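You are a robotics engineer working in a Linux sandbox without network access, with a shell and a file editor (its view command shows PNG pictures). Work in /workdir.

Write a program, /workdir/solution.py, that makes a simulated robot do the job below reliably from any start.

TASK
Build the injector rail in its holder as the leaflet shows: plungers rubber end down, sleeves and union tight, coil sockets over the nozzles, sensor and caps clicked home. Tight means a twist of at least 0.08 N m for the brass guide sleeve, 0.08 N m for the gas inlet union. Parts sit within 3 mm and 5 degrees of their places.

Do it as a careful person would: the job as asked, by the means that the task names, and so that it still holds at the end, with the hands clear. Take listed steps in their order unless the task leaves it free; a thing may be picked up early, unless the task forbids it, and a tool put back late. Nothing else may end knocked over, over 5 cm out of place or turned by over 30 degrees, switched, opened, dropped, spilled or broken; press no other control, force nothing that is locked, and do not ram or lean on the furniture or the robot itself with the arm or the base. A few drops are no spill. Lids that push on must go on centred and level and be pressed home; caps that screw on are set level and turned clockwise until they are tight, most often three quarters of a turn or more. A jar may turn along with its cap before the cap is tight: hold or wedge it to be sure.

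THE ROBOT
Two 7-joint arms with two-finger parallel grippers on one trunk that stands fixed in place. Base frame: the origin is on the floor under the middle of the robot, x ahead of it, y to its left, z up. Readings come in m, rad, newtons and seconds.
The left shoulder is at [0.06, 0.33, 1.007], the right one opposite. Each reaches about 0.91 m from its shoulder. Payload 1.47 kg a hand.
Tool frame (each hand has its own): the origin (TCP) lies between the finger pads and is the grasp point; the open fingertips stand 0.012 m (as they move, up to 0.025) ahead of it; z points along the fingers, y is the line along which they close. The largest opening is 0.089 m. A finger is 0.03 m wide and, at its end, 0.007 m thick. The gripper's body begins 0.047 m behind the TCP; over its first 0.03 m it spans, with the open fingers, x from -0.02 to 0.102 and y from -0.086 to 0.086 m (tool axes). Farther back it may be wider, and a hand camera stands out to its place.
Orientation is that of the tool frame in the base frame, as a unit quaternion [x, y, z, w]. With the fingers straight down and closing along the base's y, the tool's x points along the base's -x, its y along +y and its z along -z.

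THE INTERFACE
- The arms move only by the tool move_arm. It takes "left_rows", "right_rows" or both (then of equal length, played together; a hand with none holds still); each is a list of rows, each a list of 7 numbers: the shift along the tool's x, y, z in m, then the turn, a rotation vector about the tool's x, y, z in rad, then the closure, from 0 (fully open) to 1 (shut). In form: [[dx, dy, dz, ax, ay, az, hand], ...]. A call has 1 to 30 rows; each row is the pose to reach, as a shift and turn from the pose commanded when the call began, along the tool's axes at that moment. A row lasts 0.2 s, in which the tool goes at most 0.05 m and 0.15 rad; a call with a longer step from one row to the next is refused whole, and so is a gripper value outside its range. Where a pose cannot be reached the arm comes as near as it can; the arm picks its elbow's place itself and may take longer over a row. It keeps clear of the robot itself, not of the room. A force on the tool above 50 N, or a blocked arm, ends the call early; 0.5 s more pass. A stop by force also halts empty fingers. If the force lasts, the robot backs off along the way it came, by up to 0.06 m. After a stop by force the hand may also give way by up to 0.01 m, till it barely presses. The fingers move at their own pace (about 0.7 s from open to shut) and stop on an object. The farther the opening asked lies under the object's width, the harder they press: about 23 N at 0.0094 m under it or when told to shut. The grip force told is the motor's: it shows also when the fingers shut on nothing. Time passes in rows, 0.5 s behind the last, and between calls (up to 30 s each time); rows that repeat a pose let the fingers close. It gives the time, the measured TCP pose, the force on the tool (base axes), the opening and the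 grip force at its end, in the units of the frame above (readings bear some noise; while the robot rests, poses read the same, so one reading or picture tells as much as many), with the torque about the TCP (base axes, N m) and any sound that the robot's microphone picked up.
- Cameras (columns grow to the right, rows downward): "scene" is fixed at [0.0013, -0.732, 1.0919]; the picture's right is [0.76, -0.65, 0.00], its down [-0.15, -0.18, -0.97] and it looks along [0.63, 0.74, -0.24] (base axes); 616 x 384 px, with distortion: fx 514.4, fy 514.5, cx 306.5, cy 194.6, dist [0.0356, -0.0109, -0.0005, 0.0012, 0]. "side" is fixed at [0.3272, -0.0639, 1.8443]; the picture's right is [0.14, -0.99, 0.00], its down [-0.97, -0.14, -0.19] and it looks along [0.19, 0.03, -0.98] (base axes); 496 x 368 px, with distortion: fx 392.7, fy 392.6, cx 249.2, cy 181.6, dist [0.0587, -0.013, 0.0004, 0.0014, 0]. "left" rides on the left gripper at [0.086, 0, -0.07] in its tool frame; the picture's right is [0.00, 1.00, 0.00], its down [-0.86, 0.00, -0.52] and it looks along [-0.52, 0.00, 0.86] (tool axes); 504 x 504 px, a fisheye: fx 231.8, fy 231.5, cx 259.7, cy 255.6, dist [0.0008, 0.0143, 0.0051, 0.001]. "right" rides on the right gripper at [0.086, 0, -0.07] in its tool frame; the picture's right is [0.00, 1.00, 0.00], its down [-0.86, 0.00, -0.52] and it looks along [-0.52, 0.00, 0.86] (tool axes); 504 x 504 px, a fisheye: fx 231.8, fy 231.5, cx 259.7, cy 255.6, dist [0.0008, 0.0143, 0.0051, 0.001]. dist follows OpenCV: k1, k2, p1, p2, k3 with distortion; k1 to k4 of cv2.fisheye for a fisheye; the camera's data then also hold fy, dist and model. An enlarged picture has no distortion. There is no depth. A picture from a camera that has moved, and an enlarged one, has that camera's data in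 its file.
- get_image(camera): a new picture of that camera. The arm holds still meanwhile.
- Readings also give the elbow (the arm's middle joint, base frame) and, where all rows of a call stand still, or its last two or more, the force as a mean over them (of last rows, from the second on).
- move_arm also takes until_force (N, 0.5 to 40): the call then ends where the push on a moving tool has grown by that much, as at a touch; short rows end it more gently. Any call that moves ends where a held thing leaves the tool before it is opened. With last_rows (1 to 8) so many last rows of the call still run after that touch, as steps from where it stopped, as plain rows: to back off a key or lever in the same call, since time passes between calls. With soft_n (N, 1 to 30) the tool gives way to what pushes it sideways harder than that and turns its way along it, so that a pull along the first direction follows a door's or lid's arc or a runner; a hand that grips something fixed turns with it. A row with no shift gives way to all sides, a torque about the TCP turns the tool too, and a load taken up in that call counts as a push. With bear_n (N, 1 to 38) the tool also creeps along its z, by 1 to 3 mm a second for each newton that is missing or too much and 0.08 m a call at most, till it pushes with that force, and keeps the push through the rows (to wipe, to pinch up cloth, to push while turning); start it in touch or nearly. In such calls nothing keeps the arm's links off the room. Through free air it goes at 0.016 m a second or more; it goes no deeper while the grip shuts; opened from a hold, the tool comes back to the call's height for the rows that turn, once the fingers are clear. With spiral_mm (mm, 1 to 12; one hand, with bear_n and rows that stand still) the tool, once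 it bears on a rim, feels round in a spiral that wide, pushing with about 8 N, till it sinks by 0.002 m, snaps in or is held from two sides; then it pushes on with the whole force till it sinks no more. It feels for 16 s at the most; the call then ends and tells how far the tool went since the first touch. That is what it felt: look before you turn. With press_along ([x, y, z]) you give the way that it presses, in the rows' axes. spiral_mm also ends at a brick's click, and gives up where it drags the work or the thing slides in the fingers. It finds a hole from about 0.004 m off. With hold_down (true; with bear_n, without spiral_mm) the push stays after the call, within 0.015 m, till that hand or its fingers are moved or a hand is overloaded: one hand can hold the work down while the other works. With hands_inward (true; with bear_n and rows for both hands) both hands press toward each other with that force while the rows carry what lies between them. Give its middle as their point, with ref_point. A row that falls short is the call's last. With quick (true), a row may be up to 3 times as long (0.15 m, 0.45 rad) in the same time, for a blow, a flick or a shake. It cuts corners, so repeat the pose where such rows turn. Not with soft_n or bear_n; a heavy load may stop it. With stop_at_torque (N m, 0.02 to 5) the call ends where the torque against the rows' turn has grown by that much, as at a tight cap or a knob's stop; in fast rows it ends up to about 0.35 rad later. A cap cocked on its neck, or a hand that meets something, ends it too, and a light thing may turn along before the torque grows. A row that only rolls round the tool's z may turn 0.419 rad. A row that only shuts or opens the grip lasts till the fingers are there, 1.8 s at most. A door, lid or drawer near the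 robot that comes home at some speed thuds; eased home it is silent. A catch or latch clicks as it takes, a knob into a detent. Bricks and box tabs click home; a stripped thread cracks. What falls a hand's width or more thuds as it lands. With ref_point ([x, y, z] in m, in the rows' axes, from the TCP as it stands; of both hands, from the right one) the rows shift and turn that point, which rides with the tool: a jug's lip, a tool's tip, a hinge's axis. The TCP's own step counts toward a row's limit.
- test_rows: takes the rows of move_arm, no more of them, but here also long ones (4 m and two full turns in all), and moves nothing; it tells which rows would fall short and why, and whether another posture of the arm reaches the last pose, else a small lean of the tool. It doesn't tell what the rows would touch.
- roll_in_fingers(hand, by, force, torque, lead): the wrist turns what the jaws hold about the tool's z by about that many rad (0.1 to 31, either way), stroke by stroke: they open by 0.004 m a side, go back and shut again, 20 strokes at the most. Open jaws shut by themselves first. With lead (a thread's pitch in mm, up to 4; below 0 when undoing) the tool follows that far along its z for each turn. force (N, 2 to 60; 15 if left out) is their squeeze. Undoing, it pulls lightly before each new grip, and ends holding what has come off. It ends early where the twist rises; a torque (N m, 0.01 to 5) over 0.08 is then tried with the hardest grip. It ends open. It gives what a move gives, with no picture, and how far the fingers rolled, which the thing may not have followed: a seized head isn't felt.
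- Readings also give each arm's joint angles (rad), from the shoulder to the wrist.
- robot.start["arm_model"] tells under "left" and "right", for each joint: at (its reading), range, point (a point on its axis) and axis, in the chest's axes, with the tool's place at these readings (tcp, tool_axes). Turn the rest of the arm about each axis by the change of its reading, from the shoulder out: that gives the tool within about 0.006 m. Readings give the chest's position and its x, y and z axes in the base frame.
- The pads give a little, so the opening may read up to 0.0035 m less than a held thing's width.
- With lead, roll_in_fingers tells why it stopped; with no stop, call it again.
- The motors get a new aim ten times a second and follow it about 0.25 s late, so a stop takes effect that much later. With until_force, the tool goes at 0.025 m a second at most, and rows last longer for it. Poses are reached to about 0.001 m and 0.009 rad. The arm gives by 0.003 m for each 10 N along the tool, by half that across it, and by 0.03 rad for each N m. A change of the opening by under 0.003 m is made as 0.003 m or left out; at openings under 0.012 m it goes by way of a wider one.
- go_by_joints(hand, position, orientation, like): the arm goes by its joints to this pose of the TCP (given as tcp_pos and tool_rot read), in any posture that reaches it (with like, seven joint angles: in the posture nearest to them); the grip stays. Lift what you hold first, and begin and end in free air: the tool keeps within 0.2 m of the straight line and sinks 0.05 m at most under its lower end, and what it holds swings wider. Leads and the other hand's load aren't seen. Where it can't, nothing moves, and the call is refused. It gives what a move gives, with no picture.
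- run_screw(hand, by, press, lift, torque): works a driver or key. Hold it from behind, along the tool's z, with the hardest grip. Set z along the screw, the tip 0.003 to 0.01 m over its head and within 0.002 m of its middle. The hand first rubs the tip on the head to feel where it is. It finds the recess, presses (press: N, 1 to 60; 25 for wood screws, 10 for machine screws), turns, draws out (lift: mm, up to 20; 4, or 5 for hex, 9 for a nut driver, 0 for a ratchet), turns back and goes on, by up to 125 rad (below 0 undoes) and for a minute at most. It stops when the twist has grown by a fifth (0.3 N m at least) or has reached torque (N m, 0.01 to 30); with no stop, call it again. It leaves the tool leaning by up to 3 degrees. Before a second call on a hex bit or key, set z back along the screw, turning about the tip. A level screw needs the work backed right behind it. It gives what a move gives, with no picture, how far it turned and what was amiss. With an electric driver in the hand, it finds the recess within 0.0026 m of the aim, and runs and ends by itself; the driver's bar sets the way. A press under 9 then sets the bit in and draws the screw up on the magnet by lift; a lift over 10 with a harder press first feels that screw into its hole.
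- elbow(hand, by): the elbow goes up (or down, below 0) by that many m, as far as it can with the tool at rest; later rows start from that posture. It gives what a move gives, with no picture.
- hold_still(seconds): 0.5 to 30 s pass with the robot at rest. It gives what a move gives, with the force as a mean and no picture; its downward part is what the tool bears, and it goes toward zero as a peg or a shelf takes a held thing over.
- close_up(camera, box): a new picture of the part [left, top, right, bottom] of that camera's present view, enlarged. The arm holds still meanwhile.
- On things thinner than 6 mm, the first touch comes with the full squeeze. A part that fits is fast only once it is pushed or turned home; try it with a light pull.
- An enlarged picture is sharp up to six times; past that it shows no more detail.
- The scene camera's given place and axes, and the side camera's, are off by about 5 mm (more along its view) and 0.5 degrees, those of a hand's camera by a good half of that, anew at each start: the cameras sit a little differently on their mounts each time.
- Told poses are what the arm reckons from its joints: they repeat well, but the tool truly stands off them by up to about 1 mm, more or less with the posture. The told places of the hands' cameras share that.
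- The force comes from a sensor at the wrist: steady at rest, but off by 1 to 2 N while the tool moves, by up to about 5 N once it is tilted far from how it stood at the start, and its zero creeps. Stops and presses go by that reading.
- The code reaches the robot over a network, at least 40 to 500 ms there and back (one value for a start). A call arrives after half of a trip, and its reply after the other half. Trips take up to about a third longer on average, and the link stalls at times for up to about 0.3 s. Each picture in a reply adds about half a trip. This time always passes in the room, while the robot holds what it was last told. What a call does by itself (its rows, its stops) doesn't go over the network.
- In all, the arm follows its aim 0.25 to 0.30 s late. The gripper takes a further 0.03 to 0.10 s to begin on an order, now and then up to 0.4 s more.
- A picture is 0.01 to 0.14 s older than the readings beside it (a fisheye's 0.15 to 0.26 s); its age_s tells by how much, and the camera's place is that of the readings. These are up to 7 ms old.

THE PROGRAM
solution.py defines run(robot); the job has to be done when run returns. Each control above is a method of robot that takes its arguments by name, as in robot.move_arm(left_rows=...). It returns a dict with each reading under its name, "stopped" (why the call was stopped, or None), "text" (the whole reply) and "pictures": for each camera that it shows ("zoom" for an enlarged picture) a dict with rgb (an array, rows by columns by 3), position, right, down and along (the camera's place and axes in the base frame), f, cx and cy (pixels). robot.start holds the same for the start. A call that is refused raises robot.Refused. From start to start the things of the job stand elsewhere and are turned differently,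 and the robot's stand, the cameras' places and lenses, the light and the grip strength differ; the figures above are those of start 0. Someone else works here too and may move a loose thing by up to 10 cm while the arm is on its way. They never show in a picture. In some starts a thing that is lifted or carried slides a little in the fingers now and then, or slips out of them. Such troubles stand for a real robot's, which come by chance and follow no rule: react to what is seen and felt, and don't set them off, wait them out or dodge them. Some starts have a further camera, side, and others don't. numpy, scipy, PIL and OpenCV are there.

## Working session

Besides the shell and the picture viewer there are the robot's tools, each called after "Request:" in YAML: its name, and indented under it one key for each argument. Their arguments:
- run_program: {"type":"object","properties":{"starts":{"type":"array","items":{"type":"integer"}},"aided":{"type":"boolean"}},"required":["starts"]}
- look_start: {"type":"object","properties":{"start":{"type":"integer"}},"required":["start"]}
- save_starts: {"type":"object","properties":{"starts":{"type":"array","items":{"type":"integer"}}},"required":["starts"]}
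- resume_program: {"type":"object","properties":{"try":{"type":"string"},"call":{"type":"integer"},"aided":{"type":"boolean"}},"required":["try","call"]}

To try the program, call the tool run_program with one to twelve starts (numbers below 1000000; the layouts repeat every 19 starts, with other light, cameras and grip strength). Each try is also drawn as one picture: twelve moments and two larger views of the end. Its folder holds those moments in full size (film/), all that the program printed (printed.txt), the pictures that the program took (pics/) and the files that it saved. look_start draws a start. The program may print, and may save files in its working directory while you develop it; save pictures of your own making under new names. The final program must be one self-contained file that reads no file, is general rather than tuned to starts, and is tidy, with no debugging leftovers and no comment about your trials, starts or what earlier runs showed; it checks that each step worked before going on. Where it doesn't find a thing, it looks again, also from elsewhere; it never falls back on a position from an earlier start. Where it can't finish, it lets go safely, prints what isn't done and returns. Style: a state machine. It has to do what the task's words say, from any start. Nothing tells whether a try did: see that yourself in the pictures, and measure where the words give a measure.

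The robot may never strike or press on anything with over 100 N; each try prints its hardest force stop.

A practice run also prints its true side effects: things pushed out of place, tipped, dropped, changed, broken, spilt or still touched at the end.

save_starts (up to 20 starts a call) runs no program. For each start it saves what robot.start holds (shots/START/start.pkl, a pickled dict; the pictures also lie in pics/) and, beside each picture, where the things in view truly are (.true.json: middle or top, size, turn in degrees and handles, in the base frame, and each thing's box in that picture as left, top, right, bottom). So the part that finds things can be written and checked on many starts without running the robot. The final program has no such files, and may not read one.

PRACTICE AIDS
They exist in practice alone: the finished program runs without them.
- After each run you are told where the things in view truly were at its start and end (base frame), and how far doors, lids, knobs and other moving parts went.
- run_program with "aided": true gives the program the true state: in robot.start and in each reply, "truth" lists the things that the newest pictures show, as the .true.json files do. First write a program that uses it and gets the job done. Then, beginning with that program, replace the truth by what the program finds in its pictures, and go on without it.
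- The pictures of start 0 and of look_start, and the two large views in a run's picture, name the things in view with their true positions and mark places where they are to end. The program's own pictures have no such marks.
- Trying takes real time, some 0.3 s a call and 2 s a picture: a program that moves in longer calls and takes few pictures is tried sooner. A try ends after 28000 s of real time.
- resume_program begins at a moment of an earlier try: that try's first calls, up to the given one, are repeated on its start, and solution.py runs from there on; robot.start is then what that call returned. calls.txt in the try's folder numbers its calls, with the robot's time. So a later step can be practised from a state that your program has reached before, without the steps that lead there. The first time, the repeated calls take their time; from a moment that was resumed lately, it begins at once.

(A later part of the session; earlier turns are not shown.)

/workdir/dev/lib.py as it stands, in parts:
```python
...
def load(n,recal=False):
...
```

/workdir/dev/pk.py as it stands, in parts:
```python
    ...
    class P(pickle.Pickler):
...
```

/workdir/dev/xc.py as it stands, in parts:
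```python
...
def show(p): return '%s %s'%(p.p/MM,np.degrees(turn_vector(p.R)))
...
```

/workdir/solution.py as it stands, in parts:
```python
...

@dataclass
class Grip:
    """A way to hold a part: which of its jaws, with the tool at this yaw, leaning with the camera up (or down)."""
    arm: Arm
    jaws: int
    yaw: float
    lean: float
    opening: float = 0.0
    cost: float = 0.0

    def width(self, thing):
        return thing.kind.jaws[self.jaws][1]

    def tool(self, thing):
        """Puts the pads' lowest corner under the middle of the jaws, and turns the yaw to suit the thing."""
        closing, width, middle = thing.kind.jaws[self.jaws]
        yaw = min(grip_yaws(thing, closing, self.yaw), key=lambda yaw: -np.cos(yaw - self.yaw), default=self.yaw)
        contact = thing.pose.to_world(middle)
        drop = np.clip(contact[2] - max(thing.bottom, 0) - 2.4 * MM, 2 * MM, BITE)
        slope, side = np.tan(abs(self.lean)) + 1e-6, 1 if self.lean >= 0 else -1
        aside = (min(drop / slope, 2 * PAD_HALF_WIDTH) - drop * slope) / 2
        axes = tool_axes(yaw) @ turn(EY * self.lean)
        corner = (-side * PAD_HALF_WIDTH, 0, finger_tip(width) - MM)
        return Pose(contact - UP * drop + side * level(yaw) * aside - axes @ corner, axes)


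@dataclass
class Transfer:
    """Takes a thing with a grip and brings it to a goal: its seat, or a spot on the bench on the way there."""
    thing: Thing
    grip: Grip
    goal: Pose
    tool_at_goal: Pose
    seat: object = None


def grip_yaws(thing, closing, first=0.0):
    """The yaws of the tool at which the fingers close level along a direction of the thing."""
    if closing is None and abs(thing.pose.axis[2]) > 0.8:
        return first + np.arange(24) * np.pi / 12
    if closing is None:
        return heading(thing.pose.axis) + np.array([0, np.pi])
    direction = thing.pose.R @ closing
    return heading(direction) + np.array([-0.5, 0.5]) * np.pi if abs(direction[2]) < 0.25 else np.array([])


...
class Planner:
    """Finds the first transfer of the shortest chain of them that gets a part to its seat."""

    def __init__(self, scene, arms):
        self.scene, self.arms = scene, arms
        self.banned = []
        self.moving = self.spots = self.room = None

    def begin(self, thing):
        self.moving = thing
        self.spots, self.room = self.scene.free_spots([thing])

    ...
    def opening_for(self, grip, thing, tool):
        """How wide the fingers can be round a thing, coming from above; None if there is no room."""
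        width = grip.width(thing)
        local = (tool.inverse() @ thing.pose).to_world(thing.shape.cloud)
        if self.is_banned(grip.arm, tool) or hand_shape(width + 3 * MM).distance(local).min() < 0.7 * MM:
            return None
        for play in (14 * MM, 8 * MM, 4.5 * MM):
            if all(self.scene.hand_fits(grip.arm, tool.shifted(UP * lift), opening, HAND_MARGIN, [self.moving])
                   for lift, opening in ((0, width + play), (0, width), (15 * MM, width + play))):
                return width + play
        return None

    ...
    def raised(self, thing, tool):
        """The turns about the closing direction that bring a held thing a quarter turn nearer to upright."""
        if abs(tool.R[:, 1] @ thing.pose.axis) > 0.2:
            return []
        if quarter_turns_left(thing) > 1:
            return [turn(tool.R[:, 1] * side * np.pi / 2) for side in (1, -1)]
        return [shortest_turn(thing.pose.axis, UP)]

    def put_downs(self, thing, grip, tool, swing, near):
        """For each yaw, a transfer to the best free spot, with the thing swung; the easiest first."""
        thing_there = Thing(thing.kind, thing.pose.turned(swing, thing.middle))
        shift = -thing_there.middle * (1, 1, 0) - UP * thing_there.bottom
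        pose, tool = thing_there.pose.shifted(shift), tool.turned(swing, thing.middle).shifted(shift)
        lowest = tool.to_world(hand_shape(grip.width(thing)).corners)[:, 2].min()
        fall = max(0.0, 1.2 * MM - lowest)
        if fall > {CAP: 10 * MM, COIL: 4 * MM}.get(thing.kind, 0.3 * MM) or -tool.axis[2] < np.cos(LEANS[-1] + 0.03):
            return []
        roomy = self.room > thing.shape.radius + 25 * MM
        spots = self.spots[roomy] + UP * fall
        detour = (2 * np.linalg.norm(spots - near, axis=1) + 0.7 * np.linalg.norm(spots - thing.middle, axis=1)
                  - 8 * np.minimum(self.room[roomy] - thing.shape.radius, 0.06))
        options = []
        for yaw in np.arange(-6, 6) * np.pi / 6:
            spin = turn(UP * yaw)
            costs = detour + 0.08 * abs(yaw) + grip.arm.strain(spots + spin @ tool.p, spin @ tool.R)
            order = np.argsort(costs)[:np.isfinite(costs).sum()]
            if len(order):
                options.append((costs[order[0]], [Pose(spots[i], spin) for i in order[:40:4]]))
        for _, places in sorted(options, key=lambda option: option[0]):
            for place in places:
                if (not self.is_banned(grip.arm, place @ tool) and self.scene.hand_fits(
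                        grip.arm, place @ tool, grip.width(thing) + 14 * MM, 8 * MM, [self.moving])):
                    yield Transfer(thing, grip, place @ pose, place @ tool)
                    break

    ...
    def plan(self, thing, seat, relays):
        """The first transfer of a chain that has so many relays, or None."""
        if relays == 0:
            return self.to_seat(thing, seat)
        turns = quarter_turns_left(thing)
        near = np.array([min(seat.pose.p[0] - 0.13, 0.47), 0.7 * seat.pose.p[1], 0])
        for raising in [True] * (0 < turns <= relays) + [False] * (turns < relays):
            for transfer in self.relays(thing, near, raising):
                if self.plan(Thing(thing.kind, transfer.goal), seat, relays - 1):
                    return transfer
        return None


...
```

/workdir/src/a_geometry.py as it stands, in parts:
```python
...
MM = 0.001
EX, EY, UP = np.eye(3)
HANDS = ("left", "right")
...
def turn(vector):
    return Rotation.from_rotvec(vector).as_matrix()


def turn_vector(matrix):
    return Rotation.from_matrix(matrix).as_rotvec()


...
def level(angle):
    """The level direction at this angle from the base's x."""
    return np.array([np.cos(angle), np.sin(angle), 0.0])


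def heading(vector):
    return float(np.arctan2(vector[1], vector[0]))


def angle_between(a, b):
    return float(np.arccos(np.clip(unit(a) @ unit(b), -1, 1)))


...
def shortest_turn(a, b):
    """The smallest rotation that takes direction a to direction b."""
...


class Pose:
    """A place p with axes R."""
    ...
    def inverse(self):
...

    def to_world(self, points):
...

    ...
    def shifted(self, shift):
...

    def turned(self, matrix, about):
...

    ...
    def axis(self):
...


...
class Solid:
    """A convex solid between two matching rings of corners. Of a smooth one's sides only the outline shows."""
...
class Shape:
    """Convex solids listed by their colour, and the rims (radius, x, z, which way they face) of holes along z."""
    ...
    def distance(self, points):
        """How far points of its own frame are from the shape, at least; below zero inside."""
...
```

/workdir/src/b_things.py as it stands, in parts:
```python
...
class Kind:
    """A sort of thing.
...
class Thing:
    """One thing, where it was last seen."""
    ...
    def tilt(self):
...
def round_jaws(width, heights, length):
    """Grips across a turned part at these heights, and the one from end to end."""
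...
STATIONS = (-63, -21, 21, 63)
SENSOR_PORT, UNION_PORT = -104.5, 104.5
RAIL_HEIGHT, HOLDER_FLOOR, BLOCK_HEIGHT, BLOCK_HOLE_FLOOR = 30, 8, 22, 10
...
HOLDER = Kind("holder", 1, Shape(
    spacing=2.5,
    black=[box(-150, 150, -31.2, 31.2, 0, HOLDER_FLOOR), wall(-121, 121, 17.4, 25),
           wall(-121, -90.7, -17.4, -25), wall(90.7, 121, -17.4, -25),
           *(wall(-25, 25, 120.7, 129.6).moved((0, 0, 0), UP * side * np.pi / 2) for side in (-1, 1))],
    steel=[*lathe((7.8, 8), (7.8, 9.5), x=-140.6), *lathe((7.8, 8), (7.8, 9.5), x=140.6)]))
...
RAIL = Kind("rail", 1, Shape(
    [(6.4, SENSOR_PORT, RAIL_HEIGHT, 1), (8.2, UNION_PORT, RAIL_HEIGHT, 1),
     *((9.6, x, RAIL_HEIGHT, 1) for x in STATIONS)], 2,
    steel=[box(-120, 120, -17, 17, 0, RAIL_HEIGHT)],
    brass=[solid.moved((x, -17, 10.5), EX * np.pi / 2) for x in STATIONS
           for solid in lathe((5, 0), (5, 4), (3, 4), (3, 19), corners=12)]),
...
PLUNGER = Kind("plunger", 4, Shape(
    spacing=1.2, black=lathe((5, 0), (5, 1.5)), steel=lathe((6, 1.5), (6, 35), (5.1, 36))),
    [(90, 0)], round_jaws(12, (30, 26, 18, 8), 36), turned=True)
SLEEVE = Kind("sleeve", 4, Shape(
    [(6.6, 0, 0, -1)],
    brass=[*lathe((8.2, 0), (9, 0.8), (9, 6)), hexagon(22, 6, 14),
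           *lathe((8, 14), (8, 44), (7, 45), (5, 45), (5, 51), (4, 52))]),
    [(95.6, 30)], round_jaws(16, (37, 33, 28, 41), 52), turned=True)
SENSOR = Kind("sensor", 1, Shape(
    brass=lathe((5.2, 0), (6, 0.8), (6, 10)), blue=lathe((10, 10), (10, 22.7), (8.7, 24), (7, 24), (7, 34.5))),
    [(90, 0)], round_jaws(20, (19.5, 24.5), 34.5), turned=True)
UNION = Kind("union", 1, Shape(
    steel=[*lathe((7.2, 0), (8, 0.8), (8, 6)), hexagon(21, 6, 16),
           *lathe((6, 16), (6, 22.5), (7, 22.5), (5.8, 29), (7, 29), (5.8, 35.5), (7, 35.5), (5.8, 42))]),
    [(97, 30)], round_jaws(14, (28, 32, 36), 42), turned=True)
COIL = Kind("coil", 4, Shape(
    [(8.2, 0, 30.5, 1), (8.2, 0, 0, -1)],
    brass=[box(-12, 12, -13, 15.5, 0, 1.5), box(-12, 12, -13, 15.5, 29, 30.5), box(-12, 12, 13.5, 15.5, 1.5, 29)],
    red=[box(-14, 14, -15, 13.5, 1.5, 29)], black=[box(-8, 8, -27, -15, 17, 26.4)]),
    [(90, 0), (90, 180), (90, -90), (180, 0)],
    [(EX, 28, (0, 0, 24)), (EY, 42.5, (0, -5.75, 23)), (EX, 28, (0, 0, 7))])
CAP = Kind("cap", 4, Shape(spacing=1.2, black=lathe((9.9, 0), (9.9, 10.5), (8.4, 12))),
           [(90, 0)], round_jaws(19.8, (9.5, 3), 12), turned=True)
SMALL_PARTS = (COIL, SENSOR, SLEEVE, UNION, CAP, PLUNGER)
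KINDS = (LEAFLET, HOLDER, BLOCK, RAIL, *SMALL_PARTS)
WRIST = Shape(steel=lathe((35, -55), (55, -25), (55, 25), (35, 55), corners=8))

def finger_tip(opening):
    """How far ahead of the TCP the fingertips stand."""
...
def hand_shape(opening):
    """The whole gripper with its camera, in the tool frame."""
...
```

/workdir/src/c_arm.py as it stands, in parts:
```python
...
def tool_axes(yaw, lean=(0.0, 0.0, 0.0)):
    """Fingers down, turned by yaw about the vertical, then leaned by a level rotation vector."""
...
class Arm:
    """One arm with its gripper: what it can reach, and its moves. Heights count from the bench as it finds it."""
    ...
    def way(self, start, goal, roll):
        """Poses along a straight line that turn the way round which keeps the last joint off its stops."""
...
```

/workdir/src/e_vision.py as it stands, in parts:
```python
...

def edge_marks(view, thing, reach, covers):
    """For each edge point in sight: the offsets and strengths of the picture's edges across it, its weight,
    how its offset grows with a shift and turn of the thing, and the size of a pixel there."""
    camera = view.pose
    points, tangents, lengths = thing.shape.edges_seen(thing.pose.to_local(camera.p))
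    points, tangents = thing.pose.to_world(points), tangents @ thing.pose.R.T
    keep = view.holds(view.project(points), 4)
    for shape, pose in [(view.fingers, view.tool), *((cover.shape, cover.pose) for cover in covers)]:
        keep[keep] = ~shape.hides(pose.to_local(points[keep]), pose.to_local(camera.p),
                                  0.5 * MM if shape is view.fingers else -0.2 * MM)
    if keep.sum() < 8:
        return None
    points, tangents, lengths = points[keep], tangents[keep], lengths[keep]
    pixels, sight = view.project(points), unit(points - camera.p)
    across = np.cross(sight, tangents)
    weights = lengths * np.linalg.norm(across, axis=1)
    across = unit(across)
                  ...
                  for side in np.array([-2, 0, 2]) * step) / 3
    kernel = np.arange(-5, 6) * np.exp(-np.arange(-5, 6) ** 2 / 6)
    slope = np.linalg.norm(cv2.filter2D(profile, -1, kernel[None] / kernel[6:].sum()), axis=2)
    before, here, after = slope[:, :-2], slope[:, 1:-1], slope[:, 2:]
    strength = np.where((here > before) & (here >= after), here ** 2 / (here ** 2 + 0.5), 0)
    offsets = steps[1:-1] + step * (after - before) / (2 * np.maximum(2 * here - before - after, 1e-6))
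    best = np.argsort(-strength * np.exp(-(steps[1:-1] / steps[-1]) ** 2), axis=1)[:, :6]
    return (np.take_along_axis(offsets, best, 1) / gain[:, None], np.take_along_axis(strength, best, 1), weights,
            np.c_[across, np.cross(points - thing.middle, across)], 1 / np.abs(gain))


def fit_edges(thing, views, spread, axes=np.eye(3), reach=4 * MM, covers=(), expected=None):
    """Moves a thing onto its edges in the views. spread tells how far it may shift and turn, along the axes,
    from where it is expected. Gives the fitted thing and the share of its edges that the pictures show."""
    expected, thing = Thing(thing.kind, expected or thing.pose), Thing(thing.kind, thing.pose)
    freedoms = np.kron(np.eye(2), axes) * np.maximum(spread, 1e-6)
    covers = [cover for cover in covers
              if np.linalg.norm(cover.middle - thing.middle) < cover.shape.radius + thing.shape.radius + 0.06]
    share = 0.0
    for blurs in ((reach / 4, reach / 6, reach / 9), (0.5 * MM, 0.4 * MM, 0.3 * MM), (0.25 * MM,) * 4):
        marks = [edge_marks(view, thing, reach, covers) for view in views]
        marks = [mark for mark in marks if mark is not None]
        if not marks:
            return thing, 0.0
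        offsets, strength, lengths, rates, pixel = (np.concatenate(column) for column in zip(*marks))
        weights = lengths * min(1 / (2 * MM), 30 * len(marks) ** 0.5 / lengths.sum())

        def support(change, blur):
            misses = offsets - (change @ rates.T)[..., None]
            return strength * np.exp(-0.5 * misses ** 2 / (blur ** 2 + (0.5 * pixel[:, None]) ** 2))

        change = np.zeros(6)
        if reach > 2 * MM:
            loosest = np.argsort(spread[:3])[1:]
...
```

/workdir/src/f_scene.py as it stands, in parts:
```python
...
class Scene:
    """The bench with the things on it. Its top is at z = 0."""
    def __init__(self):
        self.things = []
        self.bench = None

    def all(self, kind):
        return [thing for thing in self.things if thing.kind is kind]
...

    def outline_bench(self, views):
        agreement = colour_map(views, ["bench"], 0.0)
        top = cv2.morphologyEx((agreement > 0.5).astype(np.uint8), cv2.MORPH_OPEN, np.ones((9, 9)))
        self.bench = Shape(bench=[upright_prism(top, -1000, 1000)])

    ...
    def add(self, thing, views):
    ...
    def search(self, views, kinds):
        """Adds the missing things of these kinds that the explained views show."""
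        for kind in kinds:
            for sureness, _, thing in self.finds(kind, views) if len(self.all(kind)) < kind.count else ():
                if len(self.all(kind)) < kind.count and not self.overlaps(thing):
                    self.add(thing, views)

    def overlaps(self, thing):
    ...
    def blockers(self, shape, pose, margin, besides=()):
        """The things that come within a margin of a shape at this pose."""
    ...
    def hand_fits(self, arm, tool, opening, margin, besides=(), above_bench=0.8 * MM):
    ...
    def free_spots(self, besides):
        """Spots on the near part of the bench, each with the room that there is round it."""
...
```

```bash
cd /workdir; python - <<'E'
import re
def sub(path,old,new):
    s=open(path).read(); assert old in s,(path,old); open(path,'w').write(s.replace(old,new))
V='src/e_vision.py'
sub(V,"def edge_marks(view, thing, reach, covers):","def edge_marks(view, thing, reach, covers, pivot):")
sub(V,"how its offset grows with a shift and turn of the thing, and the size of a pixel there.","how its offset grows with a shift and a turn about the pivot, and the size of a pixel there.")
sub(V,"""    for shape, pose in [(view.fingers, view.tool), *((cover.shape, cover.pose) for cover in covers)]:
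""","""    covers = [(cover.shape, cover.pose) for cover in covers if cover is not thing
              and np.linalg.norm(cover.middle - thing.middle) < cover.shape.radius + thing.shape.radius + 0.06]
    for shape, pose in [(view.fingers, view.tool), *covers]:
""")
sub(V,"np.cross(points - thing.middle, across)","np.cross(points - pivot, across)")
s=open(V).read()
a=s.index("def fit_edges("); b=s.index("        marks = [mark for mark in marks if mark is not None]")
s=s[:a]+'''def fit_edges(thing, views, spread, axes=np.eye(3), reach=4 * MM, covers=(), riders=()):
    """Moves a thing, with any that ride on it, onto their edges in the views. spread tells how far it may shift
    and turn along the axes. Gives the fitted thing and the share of the edges that the pictures show."""
    expected, thing = thing, Thing(thing.kind, thing.pose)
    freedoms = np.kron(np.eye(2), axes) * np.maximum(spread, 1e-6)
    share = 0.0
    for blurs in ((reach / 4, reach / 6, reach / 9), (0.5 * MM, 0.4 * MM, 0.3 * MM), (0.25 * MM,) * 4):
        group = [thing, *(Thing(rider.kind, thing.pose @ expected.pose.inverse() @ rider.pose) for rider in riders)]
        marks = [edge_marks(view, member, reach, [*covers, *group], thing.middle) for view in views for member in group]
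'''+s[b:]
s=s.replace("30 * len(marks) ** 0.5","30 * len(views) ** 0.5")
open(V,'w').write(s)
B='src/b_things.py'
sub(B,"round_jaws(20, (19.5, 24.5), 34.5)","round_jaws(20, (21, 18, 24.5), 34.5)")
sub(B,"[(EX, 28, (0, 0, 24)),","[(EX, 28, (0, 0, 26.5)),")
sub(B,"round_jaws(14, (28, 32, 36), 42)","round_jaws(13.5, (27, 32, 36), 42)")
sub(B,'''WRIST = Shape(''','''WRIST = Shape(''')
s=open(B).read()
a=s.index("WRIST = Shape(")
s=s[:a]+'''

@dataclass
class Step:
    """A step of the leaflet, in mm: its places along the rail and the height of a part's foot when it is home,
    when it first meets what it goes into, and when it is in but not yet fastened."""
    kind: Kind
    places: tuple
    home: float
    entry: float
    loose: float
    fastening: str = None


STEPS = (
    Step(RAIL, (0,), 0, 14, 0),
    Step(PLUNGER, STATIONS, 14, 30, 14),
    Step(SLEEVE, STATIONS, 25, 50, 29, "screw"),
    Step(SENSOR, (SENSOR_PORT,), 20, 30, 22, "click"),
    Step(UNION, (UNION_PORT,), 24, 30, 28.5, "screw"),
    Step(COIL, STATIONS, 39, 77, 39),
    Step(CAP, STATIONS, 70, 77, 71, "click"))


class Seat:
    """The place of one part in the finished rail. depth and slack are its entry and its loose height over home."""

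    def __init__(self, step, place, scene):
        self.kind, self.fastening, self.scene = step.kind, step.fastening, scene
        self.offset = Pose(np.array([place, 0, step.home]) * MM)
        self.depth, self.slack = (step.entry - step.home) * MM, (step.loose - step.home) * MM
        self.name = step.kind.name + (f" {'ABCD'[step.places.index(place)]}" if len(step.places) > 1 else "")
        self.part = None

    @property
    def pose(self):
        if self.kind is RAIL:
            return self.scene.all(HOLDER)[0].pose.shifted(UP * HOLDER_FLOOR * MM)
        return self.scene.all(RAIL)[0].pose @ self.offset

    def pose_for(self, thing, height=0.0):
        """The pose of a part at a height over home; a turned one keeps its spin."""
        home = self.pose
        axes = shortest_turn(thing.pose.axis, home.axis) @ thing.pose.R if self.kind.turned else home.R
        return Pose(home.p + home.axis * height, axes)

    def misses(self, thing):
        """How far a part is beside its seat, how high over it, and by what angle it is turned from it."""
        miss = self.pose_for(thing).inverse() @ thing.pose
        return np.linalg.norm(miss.p[:2]), miss.p[2], np.linalg.norm(turn_vector(miss.R))

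    def holds(self, thing):
        """Whether a part is in this seat at all, home or not."""
        aside, height, _ = self.misses(thing)
        return thing.kind is self.kind and aside < 2.5 * MM and height < self.depth and thing.tilt < np.radians(6)


# ---------------------------------------------------------------- the gripper's shape

'''+s[a:]
open(B,'w').write(s)
S='src/f_scene.py'
sub(S,"""        self.things = []
        self.bench = None
""","""        self.things = []
        self.bench = None
        self.seats = [Seat(step, place, self) for step in STEPS for place in step.places]
""")
sub(S,"""    def outline_bench(""",'''    def built(self):
        """The parts that are home, the rail first."""
        return [seat.part for seat in self.seats if seat.part]

    def loose(self):
        return [thing for thing in self.things if thing.kind in (RAIL, *SMALL_PARTS) and thing not in self.built()]

    def outline_bench(''')
sub(S,"""                if len(self.all(kind)) < kind.count and not self.overlaps(thing):
""","""                if sureness > 0.2 and len(self.all(kind)) < kind.count and not self.overlaps(thing):
""")
E
cat > src/g_planner.py <<'E'


# ---------------------------------------------------------------- planning how to move a part

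LEANS = np.radians([0, 10, -10, 20, -20, 25, -25, 30, -30, 35, -35, 40, -40, 45, 50, 55, 60, 65])
PAD_HALF_WIDTH, BITE = 15 * MM, 6 * MM
HAND_MARGIN, STANDOFF, HOVER = 1.8 * MM, 35 * MM, 16 * MM
UPRIGHT = np.radians(10)


@dataclass
class Grip:
    """A way to hold a part: which of its jaws, with the tool at this yaw, leaning with the camera up (or down)."""
    hand: Arm
    jaws: int
    yaw: float
    lean: float
    opening: float = 0.0
    cost: float = 0.0

    def width(self, thing):
        return thing.kind.jaws[self.jaws][1]

    def tool(self, thing):
        """Puts the pads' lowest corner under the middle of the jaws, and turns the yaw to suit the thing."""
        closing, width, middle = thing.kind.jaws[self.jaws]
        yaw = min(grip_yaws(thing, closing, self.yaw), key=lambda yaw: -np.cos(yaw - self.yaw), default=self.yaw)
        contact = thing.pose.to_world(middle)
        drop = np.clip(contact[2] - max(thing.bottom, 0) - 2.4 * MM, 2 * MM, BITE)
        slope, side = np.tan(abs(self.lean)) + 1e-6, 1 if self.lean >= 0 else -1
        aside = (min(drop / slope, 2 * PAD_HALF_WIDTH) - drop * slope) / 2
        axes = tool_axes(yaw) @ turn(EY * self.lean)
        corner = (-side * PAD_HALF_WIDTH, 0, finger_tip(width) - MM)
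        return Pose(contact - UP * drop + side * level(yaw) * aside - axes @ corner, axes)


@dataclass
class Transfer:
    """Takes a thing with a grip and brings it to a goal: its seat, or a spot on the bench on the way there."""
    thing: Thing
    grip: Grip
    goal: Pose
    tool_at_goal: Pose
    seat: Seat = None


def grip_yaws(thing, closing, first=0.0):
    """The yaws of the tool at which the fingers close level along a direction of the thing."""
    if closing is None and abs(thing.pose.axis[2]) > 0.8:
        return first + np.arange(24) * np.pi / 12
    if closing is None:
        return heading(thing.pose.axis) + np.array([0, np.pi])
    direction = thing.pose.R @ closing
    return heading(direction) + np.array([-0.5, 0.5]) * np.pi if abs(direction[2]) < 0.25 else np.array([])


def quarter_turns_left(thing):
    return int(np.ceil((thing.tilt - UPRIGHT) / np.radians(115)))


def strain_under(hand, tools, lift):
    """The strain of a hand at these tool poses and a little over them."""
    places, axes = np.array([tool.p for tool in tools]), np.array([tool.R for tool in tools])
    return (hand.strain(places, axes) + hand.strain(places + UP * lift, axes)) / 2


class Planner:
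    """Finds the first transfer of the shortest chain of them that gets a part to its seat."""

    def __init__(self, scene, hands):
        self.scene, self.hands = scene, hands
        self.banned = []
        self.moving = self.spots = self.room = None

    def next_transfer(self, seats):
        """A transfer toward filling one of these seats, which are all for the same kind; None if there is none."""
        loose = self.scene.loose()
        parts = sorted((thing for thing in loose if thing.kind is seats[0].kind),
                       key=lambda part: min(np.linalg.norm(part.middle - hand.pose.p) for hand in self.hands))
        for seat in seats:
            for thing in self.scene.blockers(seat.kind.shape, seat.pose, 3 * MM):
                if thing in loose and thing.kind is not RAIL and not (thing in parts and len(seats) == 1):
                    if transfer := self.chain(thing, [seat], 0) if seat.holds(thing) else self.put_aside(thing, seat):
                        return transfer
        for relays in range(4):
            for part in parts:
                if transfer := self.chain(part, seats, relays):
                    return transfer
        for part in parts:
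            for thing in self.scene.blockers(part.shape, part.pose, 50 * MM, [part]):
                if thing in loose and (transfer := self.put_aside(thing, seats[0])):
                    return transfer
        return None

    def begin(self, thing):
        if thing is not self.moving or self.room is None:
            self.moving = thing
        self.spots, self.room = self.scene.free_spots([thing])

    def chain(self, part, seats, relays):
        self.begin(part)
        return self.first_link(part, seats, relays)

    def put_aside(self, thing, seat):
        self.begin(thing)
        return next(self.relays(thing, seat, raising=False), None)

    def first_link(self, thing, seats, relays):
        """The first transfer of a chain that has so many relays, or None."""
        if relays == 0:
            return self.to_seat(thing, seats)
        turns = quarter_turns_left(thing)
        nearest = min(seats, key=lambda seat: np.linalg.norm(seat.pose.p - thing.middle))
        for raising in [True] * (0 < turns <= relays) + [False] * (turns < relays):
            for transfer in self.relays(thing, nearest, raising):
                if self.first_link(Thing(thing.kind, transfer.goal), seats, relays - 1):
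                    return transfer
        return None

    def is_banned(self, hand, tool):
        return any(hand is other and np.linalg.norm(tool.p - pose.p) < 0.02
                   and np.linalg.norm(turn_vector(tool.R.T @ pose.R)) < 0.3 for other, pose in self.banned)

    def opening_for(self, grip, thing, tool):
        """How wide the fingers can be round a thing, coming from above; None if there is no room."""
        width = grip.width(thing)
        local = (tool.inverse() @ thing.pose).to_world(thing.shape.cloud)
        if self.is_banned(grip.hand, tool) or hand_shape(width + 3 * MM).distance(local).min() < 0.7 * MM:
            return None
        for play in (14 * MM, 8 * MM, 4.5 * MM):
            if all(self.scene.hand_fits(grip.hand, tool.shifted(UP * lift), opening, HAND_MARGIN, [self.moving])
                   for lift, opening in ((0, width + play), (0, width), (15 * MM, width + play))):
                return width + play
        return None

    def grips(self, thing, penalty):
        """The grips that the hands reach and have room for, the easiest first; penalty adds to their cost."""
        options = []
        for hand in self.hands:
            grips = [Grip(hand, jaws, yaw, lean) for jaws, (closing, _, _) in enumerate(thing.kind.jaws)
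                     for yaw in grip_yaws(thing, closing) for lean in LEANS]
            grips = [grip for grip in grips if penalty(grip) < np.inf]
            if grips and np.linalg.norm(thing.middle - hand.shoulder) < 0.93:
                tools, here = [grip.tool(thing) for grip in grips], hand.pose
                for grip, tool, strain in zip(grips, tools, strain_under(hand, tools, STANDOFF)):
                    awkward = (thing.kind.jaws[grip.jaws][0] is UP) + 0.1 * grip.jaws + 0.6 * abs(grip.lean)
                    detour = np.linalg.norm(tool.p - here.p) + 0.05 * np.linalg.norm(turn_vector(tool.R.T @ here.R))
                    grip.cost = strain + awkward + detour + penalty(grip)
                    options.append((grip, tool))
        tight = []
        for grip, tool in sorted((pair for pair in options if pair[0].cost < np.inf), key=lambda pair: pair[0].cost):
            grip.opening = self.opening_for(grip, thing, tool)
            if grip.opening and grip.opening < grip.width(thing) + 7 * MM:
                tight.append((grip, tool))
            elif grip.opening:
                yield grip, tool
        yield from tight

    def seatings(self, hand, thing, seats, hold):
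        """The ways in which a hand reaches the seats with a thing held so, as (cost, seat, tool); the easiest first."""
        spins = np.arange(24) * np.pi / 12 if thing.kind.turned else [0]
        ways = [(seat, seat.pose @ Pose(R=turn(UP * spin)) @ hold.inverse()) for seat in seats for spin in spins]
        strains = strain_under(hand, [tool for _, tool in ways], seats[0].depth + HOVER)
        start = thing.pose @ hold.inverse()
        return sorted(((strain + 2 * np.linalg.norm(tool.p - hand.shoulder) + 0.1 * np.linalg.norm(turn_vector(tool.R.T @ start.R)),
                        seat, tool) for (seat, tool), strain in zip(ways, strains) if strain < np.inf), key=lambda way: way[0])

    def to_seat(self, thing, seats):
        """A transfer straight to a seat, with the fingers pointing down."""
        if thing.tilt > UPRIGHT:
            return None
        easiest = {}
        for hand in self.hands:
            yaws = grip_yaws(thing, thing.kind.jaws[0][0])[:1 if thing.kind.turned else 2]
            holds = [Grip(hand, 0, yaw, 0.0).tool(thing).inverse() @ thing.pose for yaw in yaws]
            easiest[hand] = min((way[0] for hold in holds for way in self.seatings(hand, thing, seats, hold)), default=np.inf)
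        for grip, tool in self.grips(thing, lambda grip: np.inf if grip.lean or grip.jaws else easiest[grip.hand]):
            hold = tool.inverse() @ thing.pose
            for _, seat, there in self.seatings(grip.hand, thing, seats, hold) if easiest[grip.hand] < np.inf else ():
                if (not self.is_banned(grip.hand, there)
                        and self.scene.hand_fits(grip.hand, there, grip.width(thing) + 7 * MM, MM, [self.moving])):
                    return Transfer(thing, grip, there @ hold, there, seat)
            if thing.kind.turned:
                easiest[grip.hand] = np.inf
        return None

    def raised(self, thing, tool):
        """The turns about the closing direction that bring a held thing a quarter turn nearer to upright."""
        if abs(tool.R[:, 1] @ thing.pose.axis) > 0.2:
            return []
        if quarter_turns_left(thing) > 1:
            return [turn(tool.R[:, 1] * side * np.pi / 2) for side in (1, -1)]
        return [shortest_turn(thing.pose.axis, UP)]

    def put_downs(self, thing, grip, tool, swing, near):
        """For each yaw, a transfer to the best free spot, with the thing swung; the easiest first."""
        thing_there = Thing(thing.kind, thing.pose.turned(swing, thing.middle))
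        shift = -thing_there.middle * (1, 1, 0) - UP * thing_there.bottom
        pose, tool = thing_there.pose.shifted(shift), tool.turned(swing, thing.middle).shifted(shift)
        lowest = tool.to_world(hand_shape(grip.width(thing)).corners)[:, 2].min()
        fall = max(0.0, 1.2 * MM - lowest)
        if fall > {CAP: 10 * MM, COIL: 4 * MM}.get(thing.kind, 0.3 * MM) or -tool.axis[2] < np.cos(LEANS[-1] + 0.03):
            return
        roomy = self.room > thing.shape.radius + 25 * MM
        spots = self.spots[roomy] + UP * fall
        detour = (2 * np.linalg.norm(spots - near, axis=1) + 0.7 * np.linalg.norm(spots - thing.middle, axis=1)
                  - 8 * np.minimum(self.room[roomy] - thing.shape.radius, 0.06))
        options = []
        for yaw in np.arange(-6, 6) * np.pi / 6:
            spin = turn(UP * yaw)
            costs = detour + 0.08 * abs(yaw) + grip.hand.strain(spots + spin @ tool.p, spin @ tool.R)
            order = np.argsort(costs)[:np.isfinite(costs).sum()]
            if len(order):
                options.append((costs[order[0]], [Pose(spots[i], spin) for i in order[:40:4]]))
        for _, places in sorted(options, key=lambda option: option[0]):
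            for place in places:
                if (not self.is_banned(grip.hand, place @ tool) and self.scene.hand_fits(
                        grip.hand, place @ tool, grip.width(thing) + 14 * MM, 8 * MM, [self.moving])):
                    yield Transfer(thing, grip, place @ pose, place @ tool)
                    break

    def relays(self, thing, seat, raising):
        """Transfers to spots on the bench before a seat, which raise the thing or keep its tilt."""
        def penalty(grip):
            if not raising:
                return 0.0
            return np.inf if abs(grip.lean) < np.radians(22) else 1.2 * abs(abs(grip.lean) - np.pi / 4) - 0.6 * abs(grip.lean)

        near = np.array([min(seat.pose.p[0] - 0.13, 0.47), 0.7 * seat.pose.p[1], 0])
        served = set()
        for grip, tool in self.grips(thing, penalty):
            for swing in () if grip.hand in served else self.raised(thing, tool) if raising else [np.eye(3)]:
                for transfer in islice(self.put_downs(thing, grip, tool, swing, near), 3 if thing.kind.turned else 12):
                    served.add(grip.hand)
                    yield transfer
            if len(served) == len(self.hands):
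                return
E
python - <<'E'
s=open('/workdir/src/g_planner.py').read()
s=s.replace("""        if thing is not self.moving or self.room is None:
            self.moving = thing
""","""        self.moving = thing
""")
open('/workdir/src/g_planner.py','w').write(s)
E
cat > dev/t6.py <<'E'
exec(open('/workdir/dev/lib.py').read())
class R: pass
def scene(n):
    T,b=pickle.load(open(f'/workdir/data/s{n}/scene.pkl','rb')); S=Scene(); K={k.name:k for k in KINDS}
    sol=lambda c:Solid(c[:len(c)//2]/MM,c[len(c)//2:]/MM)
    S.bench=Shape(bench=[sol(b)])
    for nm,p,Rm,c in T: S.things.append(Thing(K.get(nm) or Kind('clutter',0,Shape(spacing=5,steel=[sol(c)])),Pose(p,Rm)))
    st=pickle.load(open(f'/workdir/shots/{n}/start.pkl','rb')); r=R(); r.start=st
    return S,[Arm(r,h,st) for h in HANDS]
def setpose(a,p):
    a.readings[a.hand+'_tcp_pos']=p.p+UP*0.74; a.readings[a.hand+'_tool_rot']=Rotation.from_matrix(p.R).as_quat()
def go(n):
    S,arms=scene(n); P=Planner(S,arms); out=[]; t0=time.time()
    for step in STEPS:
        o=step.kind.name[:3]+':'
        for it in range(16):
            seats=[s for s in S.seats if s.kind is step.kind and not s.part]
            if not seats: break
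            tr=P.next_transfer(seats)
            if not tr: o+=' FAIL'+str([p.middle for p in S.loose() if p.kind is step.kind]); break
            g=tr.grip; tr.thing.pose=tr.goal
            for a in arms: setpose(a,tr.tool_at_goal if a is g.hand else Pose((0.3,0.52*a.side,0.32),tool_axes(1.3*a.side)))
            o+=' '+('['+tr.thing.kind.name[:3]+']' if tr.thing.kind is not step.kind else '')+g.hand.hand[0]+('' if tr.seat else '(%d,%d,%d)'%(g.jaws,round(np.degrees(g.lean)),round(np.degrees(angle_between(tr.tool_at_goal.axis,-UP)))))+('!' if g.opening<g.width(tr.thing)+.007 else '')
            if tr.seat: tr.seat.part=tr.thing; o+=';'
        out.append(o)
    print(n,'t%.0f'%(time.time()-t0),' '.join(out),flush=True)
if __name__=='__main__':
  for n in eval(sys.argv[1]): go(n)
E
(python dev/t6.py "range(0,19,2)" > /tmp/a.txt 2>&1 &  python dev/t6.py "range(1,19,2)" > /tmp/b.txt 2>&1; wait); sort -n /tmp/a.txt /tmp/b.txt
```

```text
0 t3 rai: l; plu: l; l; l; l; sle: r(0,65,31) r; r(0,55,41) l; l(0,-35,61) l; r(0,0,0) r(3,-30,66) l; sen: l(2,-25,65) l; uni: r(2,10,10) r(2,55,42) r; coi: r; l; l; r(0,0,0) l; cap: l; l; l; l(0,20,20) r;
1 t14 rai: l; plu: l; l; l; l(0,0,0) r; sle: r(0,50,46) r; r(0,0,0) r(0,-40,55) r; r(0,10,10) r(0,-35,60) r; r(0,0,0) r(3,-30,65) r; sen: l(0,55,35) l; uni: r(2,0,0) l(2,55,42) r; coi: r; l; r; l(0,-20,20) r; cap: r; l; r(0,35,35) r; r(0,10,10) r;
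2 t6 rai: l; plu: l; l; l; l; sle: r(0,-35,61) r; r(0,-35,61) r; r(3,-30,66) r; r(4,10,10) l(0,-35,60) l; sen: l(0,0,0) l(2,-40,50) l; uni: l(2,10,10) l(2,55,42) l; coi: l; l; l; l(1,10,10) l; cap: l; l; l; r;
3 t7 rai: l; plu: l; l; l(0,10,10) l; l(0,10,10) l; sle: l(0,50,46) l; r(0,30,30) r(0,-40,55) r; r(4,20,20) l(0,-40,55) l; r(4,25,25) l(0,50,46) l; sen: l(0,0,0) l(2,-35,55) l; uni: r(2,0,0) r(2,55,42) r; coi: r; l; l; r(0,35,35) l; cap: l; l; r; r(0,0,0) l;
4 t6 rai: [coi]r(0,0,0) r; plu: l; l(0,0,0) r; l(0,0,0) r; l(0,0,0) r; sle: r(0,50,46) r; r(0,-35,61) r; r(0,-35,61) r; r(0,10,10) r(0,-40,55) l; sen: l(0,55,35) l; uni: r(1,10,10) r(2,55,42) r; coi: r; r; r; l; cap: l; l(0,20,20) r; r(0,20,20) r; l(0,0,0) r;
5 t8 rai: l; plu: l; l; l; l(0,65,65) l; sle: l(0,-35,60) l; r(0,-35,60) r; r(0,-35,61) l; l(0,10,10) l(0,-40,55) l; sen: l(2,-35,55) l; uni: r(1,55,42) r; coi: l; l; r; r(0,0,0) l; cap: l; l; l; r(0,-20,20) r;
6 t2 rai: [plu]l(0,0,0) l; plu: l; l; l; l; sle: r(0,50,45) r; r(0,-35,61) r; r(0,50,46) r; r(0,50,46) l; sen: l(2,-40,50) l; uni: l(1,55,42) l; coi: l; l; l; l; cap: l; l; l; r;
7 t4 rai: l; plu: l; l; l; l(0,10,10) l; sle: r(0,50,46) r; r(0,55,41) r; l(0,50,46) l; r(0,0,0) r(0,-35,61) r; sen: l(2,-40,50) l; uni: r(1,55,42) r; coi: r; l; l; l(0,20,20) l; cap: r; r; l; l;
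8 t8 rai: r; plu: r; l; l; l(0,0,0) r; sle: r(0,-40,56) r; r(0,0,0) r(0,50,45) r; r(0,0,0) r(0,-35,61) r; r(0,-10,10) r(0,50,45) r; sen: l(2,65,25)! l; uni: r(1,55,42) r; coi: r; r; r; r(0,25,25) r; cap: r; r; r; r(0,-35,35) r;
9 t3 rai: l; plu: l; l; l; l(0,50,40) l; sle: l(0,-35,61) l; r(0,-35,61) r; r(0,-35,60) r; r(0,-40,56) l; sen: FAIL[array([0.76, 0.42, 0.01])] uni: l(1,60,37) l; coi: r; l; r; l; cap: l; l; r; l;
10 t2 rai: r; plu: l; l; l; l(0,55,35) l; sle: l(0,50,46) l; r(0,-35,60) r; r(0,-40,56) r; r(3,20,20) r(0,50,46) r; sen: l(0,55,35) l; uni: r(2,0,0) l(2,55,42) r; coi: r; r; l; r; cap: l; l; r; r;
11 t4 rai: l; plu: l; l; l; l; sle: r(0,55,41) l; r(0,50,46) l; r(0,-35,61) l; r(0,-35,61) l; sen: [cap]l(0,45,45) l(3,25,25) l(2,-40,50) l; uni: r(3,65,65) l(2,55,42) l; coi: l; l; l(0,20,20) l; r(1,10,10) l; cap: l; l; r(0,0,0) l; r(0,0,0) l;
12 t6 rai: l; plu: l; l; l; l; sle: r(0,50,46) r; r(0,-35,61) r; r(0,50,46) l; r(0,0,0) r(0,50,46) l; sen: l(2,-25,65) l; uni: l(1,55,42) l; coi: l; l; l(0,20,20) l; l(0,20,20) l; cap: l; r; r; l;
13 t16 rai: r; plu: l; l; l; l; sle: r(0,50,46) r; l(0,-35,60) l; l(0,-35,60) l; r(0,0,0) r(0,-35,61) r; sen: l; uni: [cap]l(0,10,10) FAIL[array([ 0.68, -0.05,  0.01])] coi: l; l; l; l(1,35,35) l; cap: r; r; l; l(0,0,0) l(0,65,25) l;
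14 t7 rai: l; plu: l; l; l; l; sle: r(3,-30,66) r; r(3,-30,66) r; l(0,-35,61) l; l(0,10,10) l(0,-35,61) l; sen: l(0,55,35) l; uni: r(2,-10,10) r(2,55,42) r; coi: l; l; l; r; cap: r; r; l; r;
15 t3 rai: r; plu: l; l; l; l; sle: l(0,50,46) l; l(0,-35,61) l; r(0,50,45) r; r(0,10,10) r(0,50,45) r; sen: l(0,0,0) l(2,-35,55) l; uni: l(2,55,42) l; coi: r; l; r; r; cap: r; r; l; r;
16 t10 rai: r; plu: l; l(0,10,10) r; l(0,-25,65) r; l(3,0,0) l(0,-35,55) r; sle: r(0,50,46) r; r(3,-30,66) r; r(0,50,46) r; r(0,-35,35) r(0,-40,55) r; sen: l(0,-25,25) l(0,55,35) l; uni: r(1,55,42) r; coi: r; r; l; r(1,20,20) r; cap: l; r; r; l(0,0,0) r;
17 t8 rai: r; plu: l; l; l; l; sle: l(0,50,45) l; r(0,-35,61) r; r(1,0,0) r(3,-30,65) r; r(0,0,0) l(1,-40,55) l; sen: l(2,-25,65) l; uni: l(1,55,42) l; coi: l; l; l; l; cap: l; l; r; l;
18 t12 rai: l; plu: l; l; l; l; sle: r(0,50,46) r; r(0,-35,61) r; l(0,25,25) l(0,-40,55) l; l(0,10,10) l(0,50,45) l; sen: l(0,0,0) l(2,-25,65) l; uni: r(1,55,42) r; coi: r; r; l; r; cap: r; r; l; l;
```

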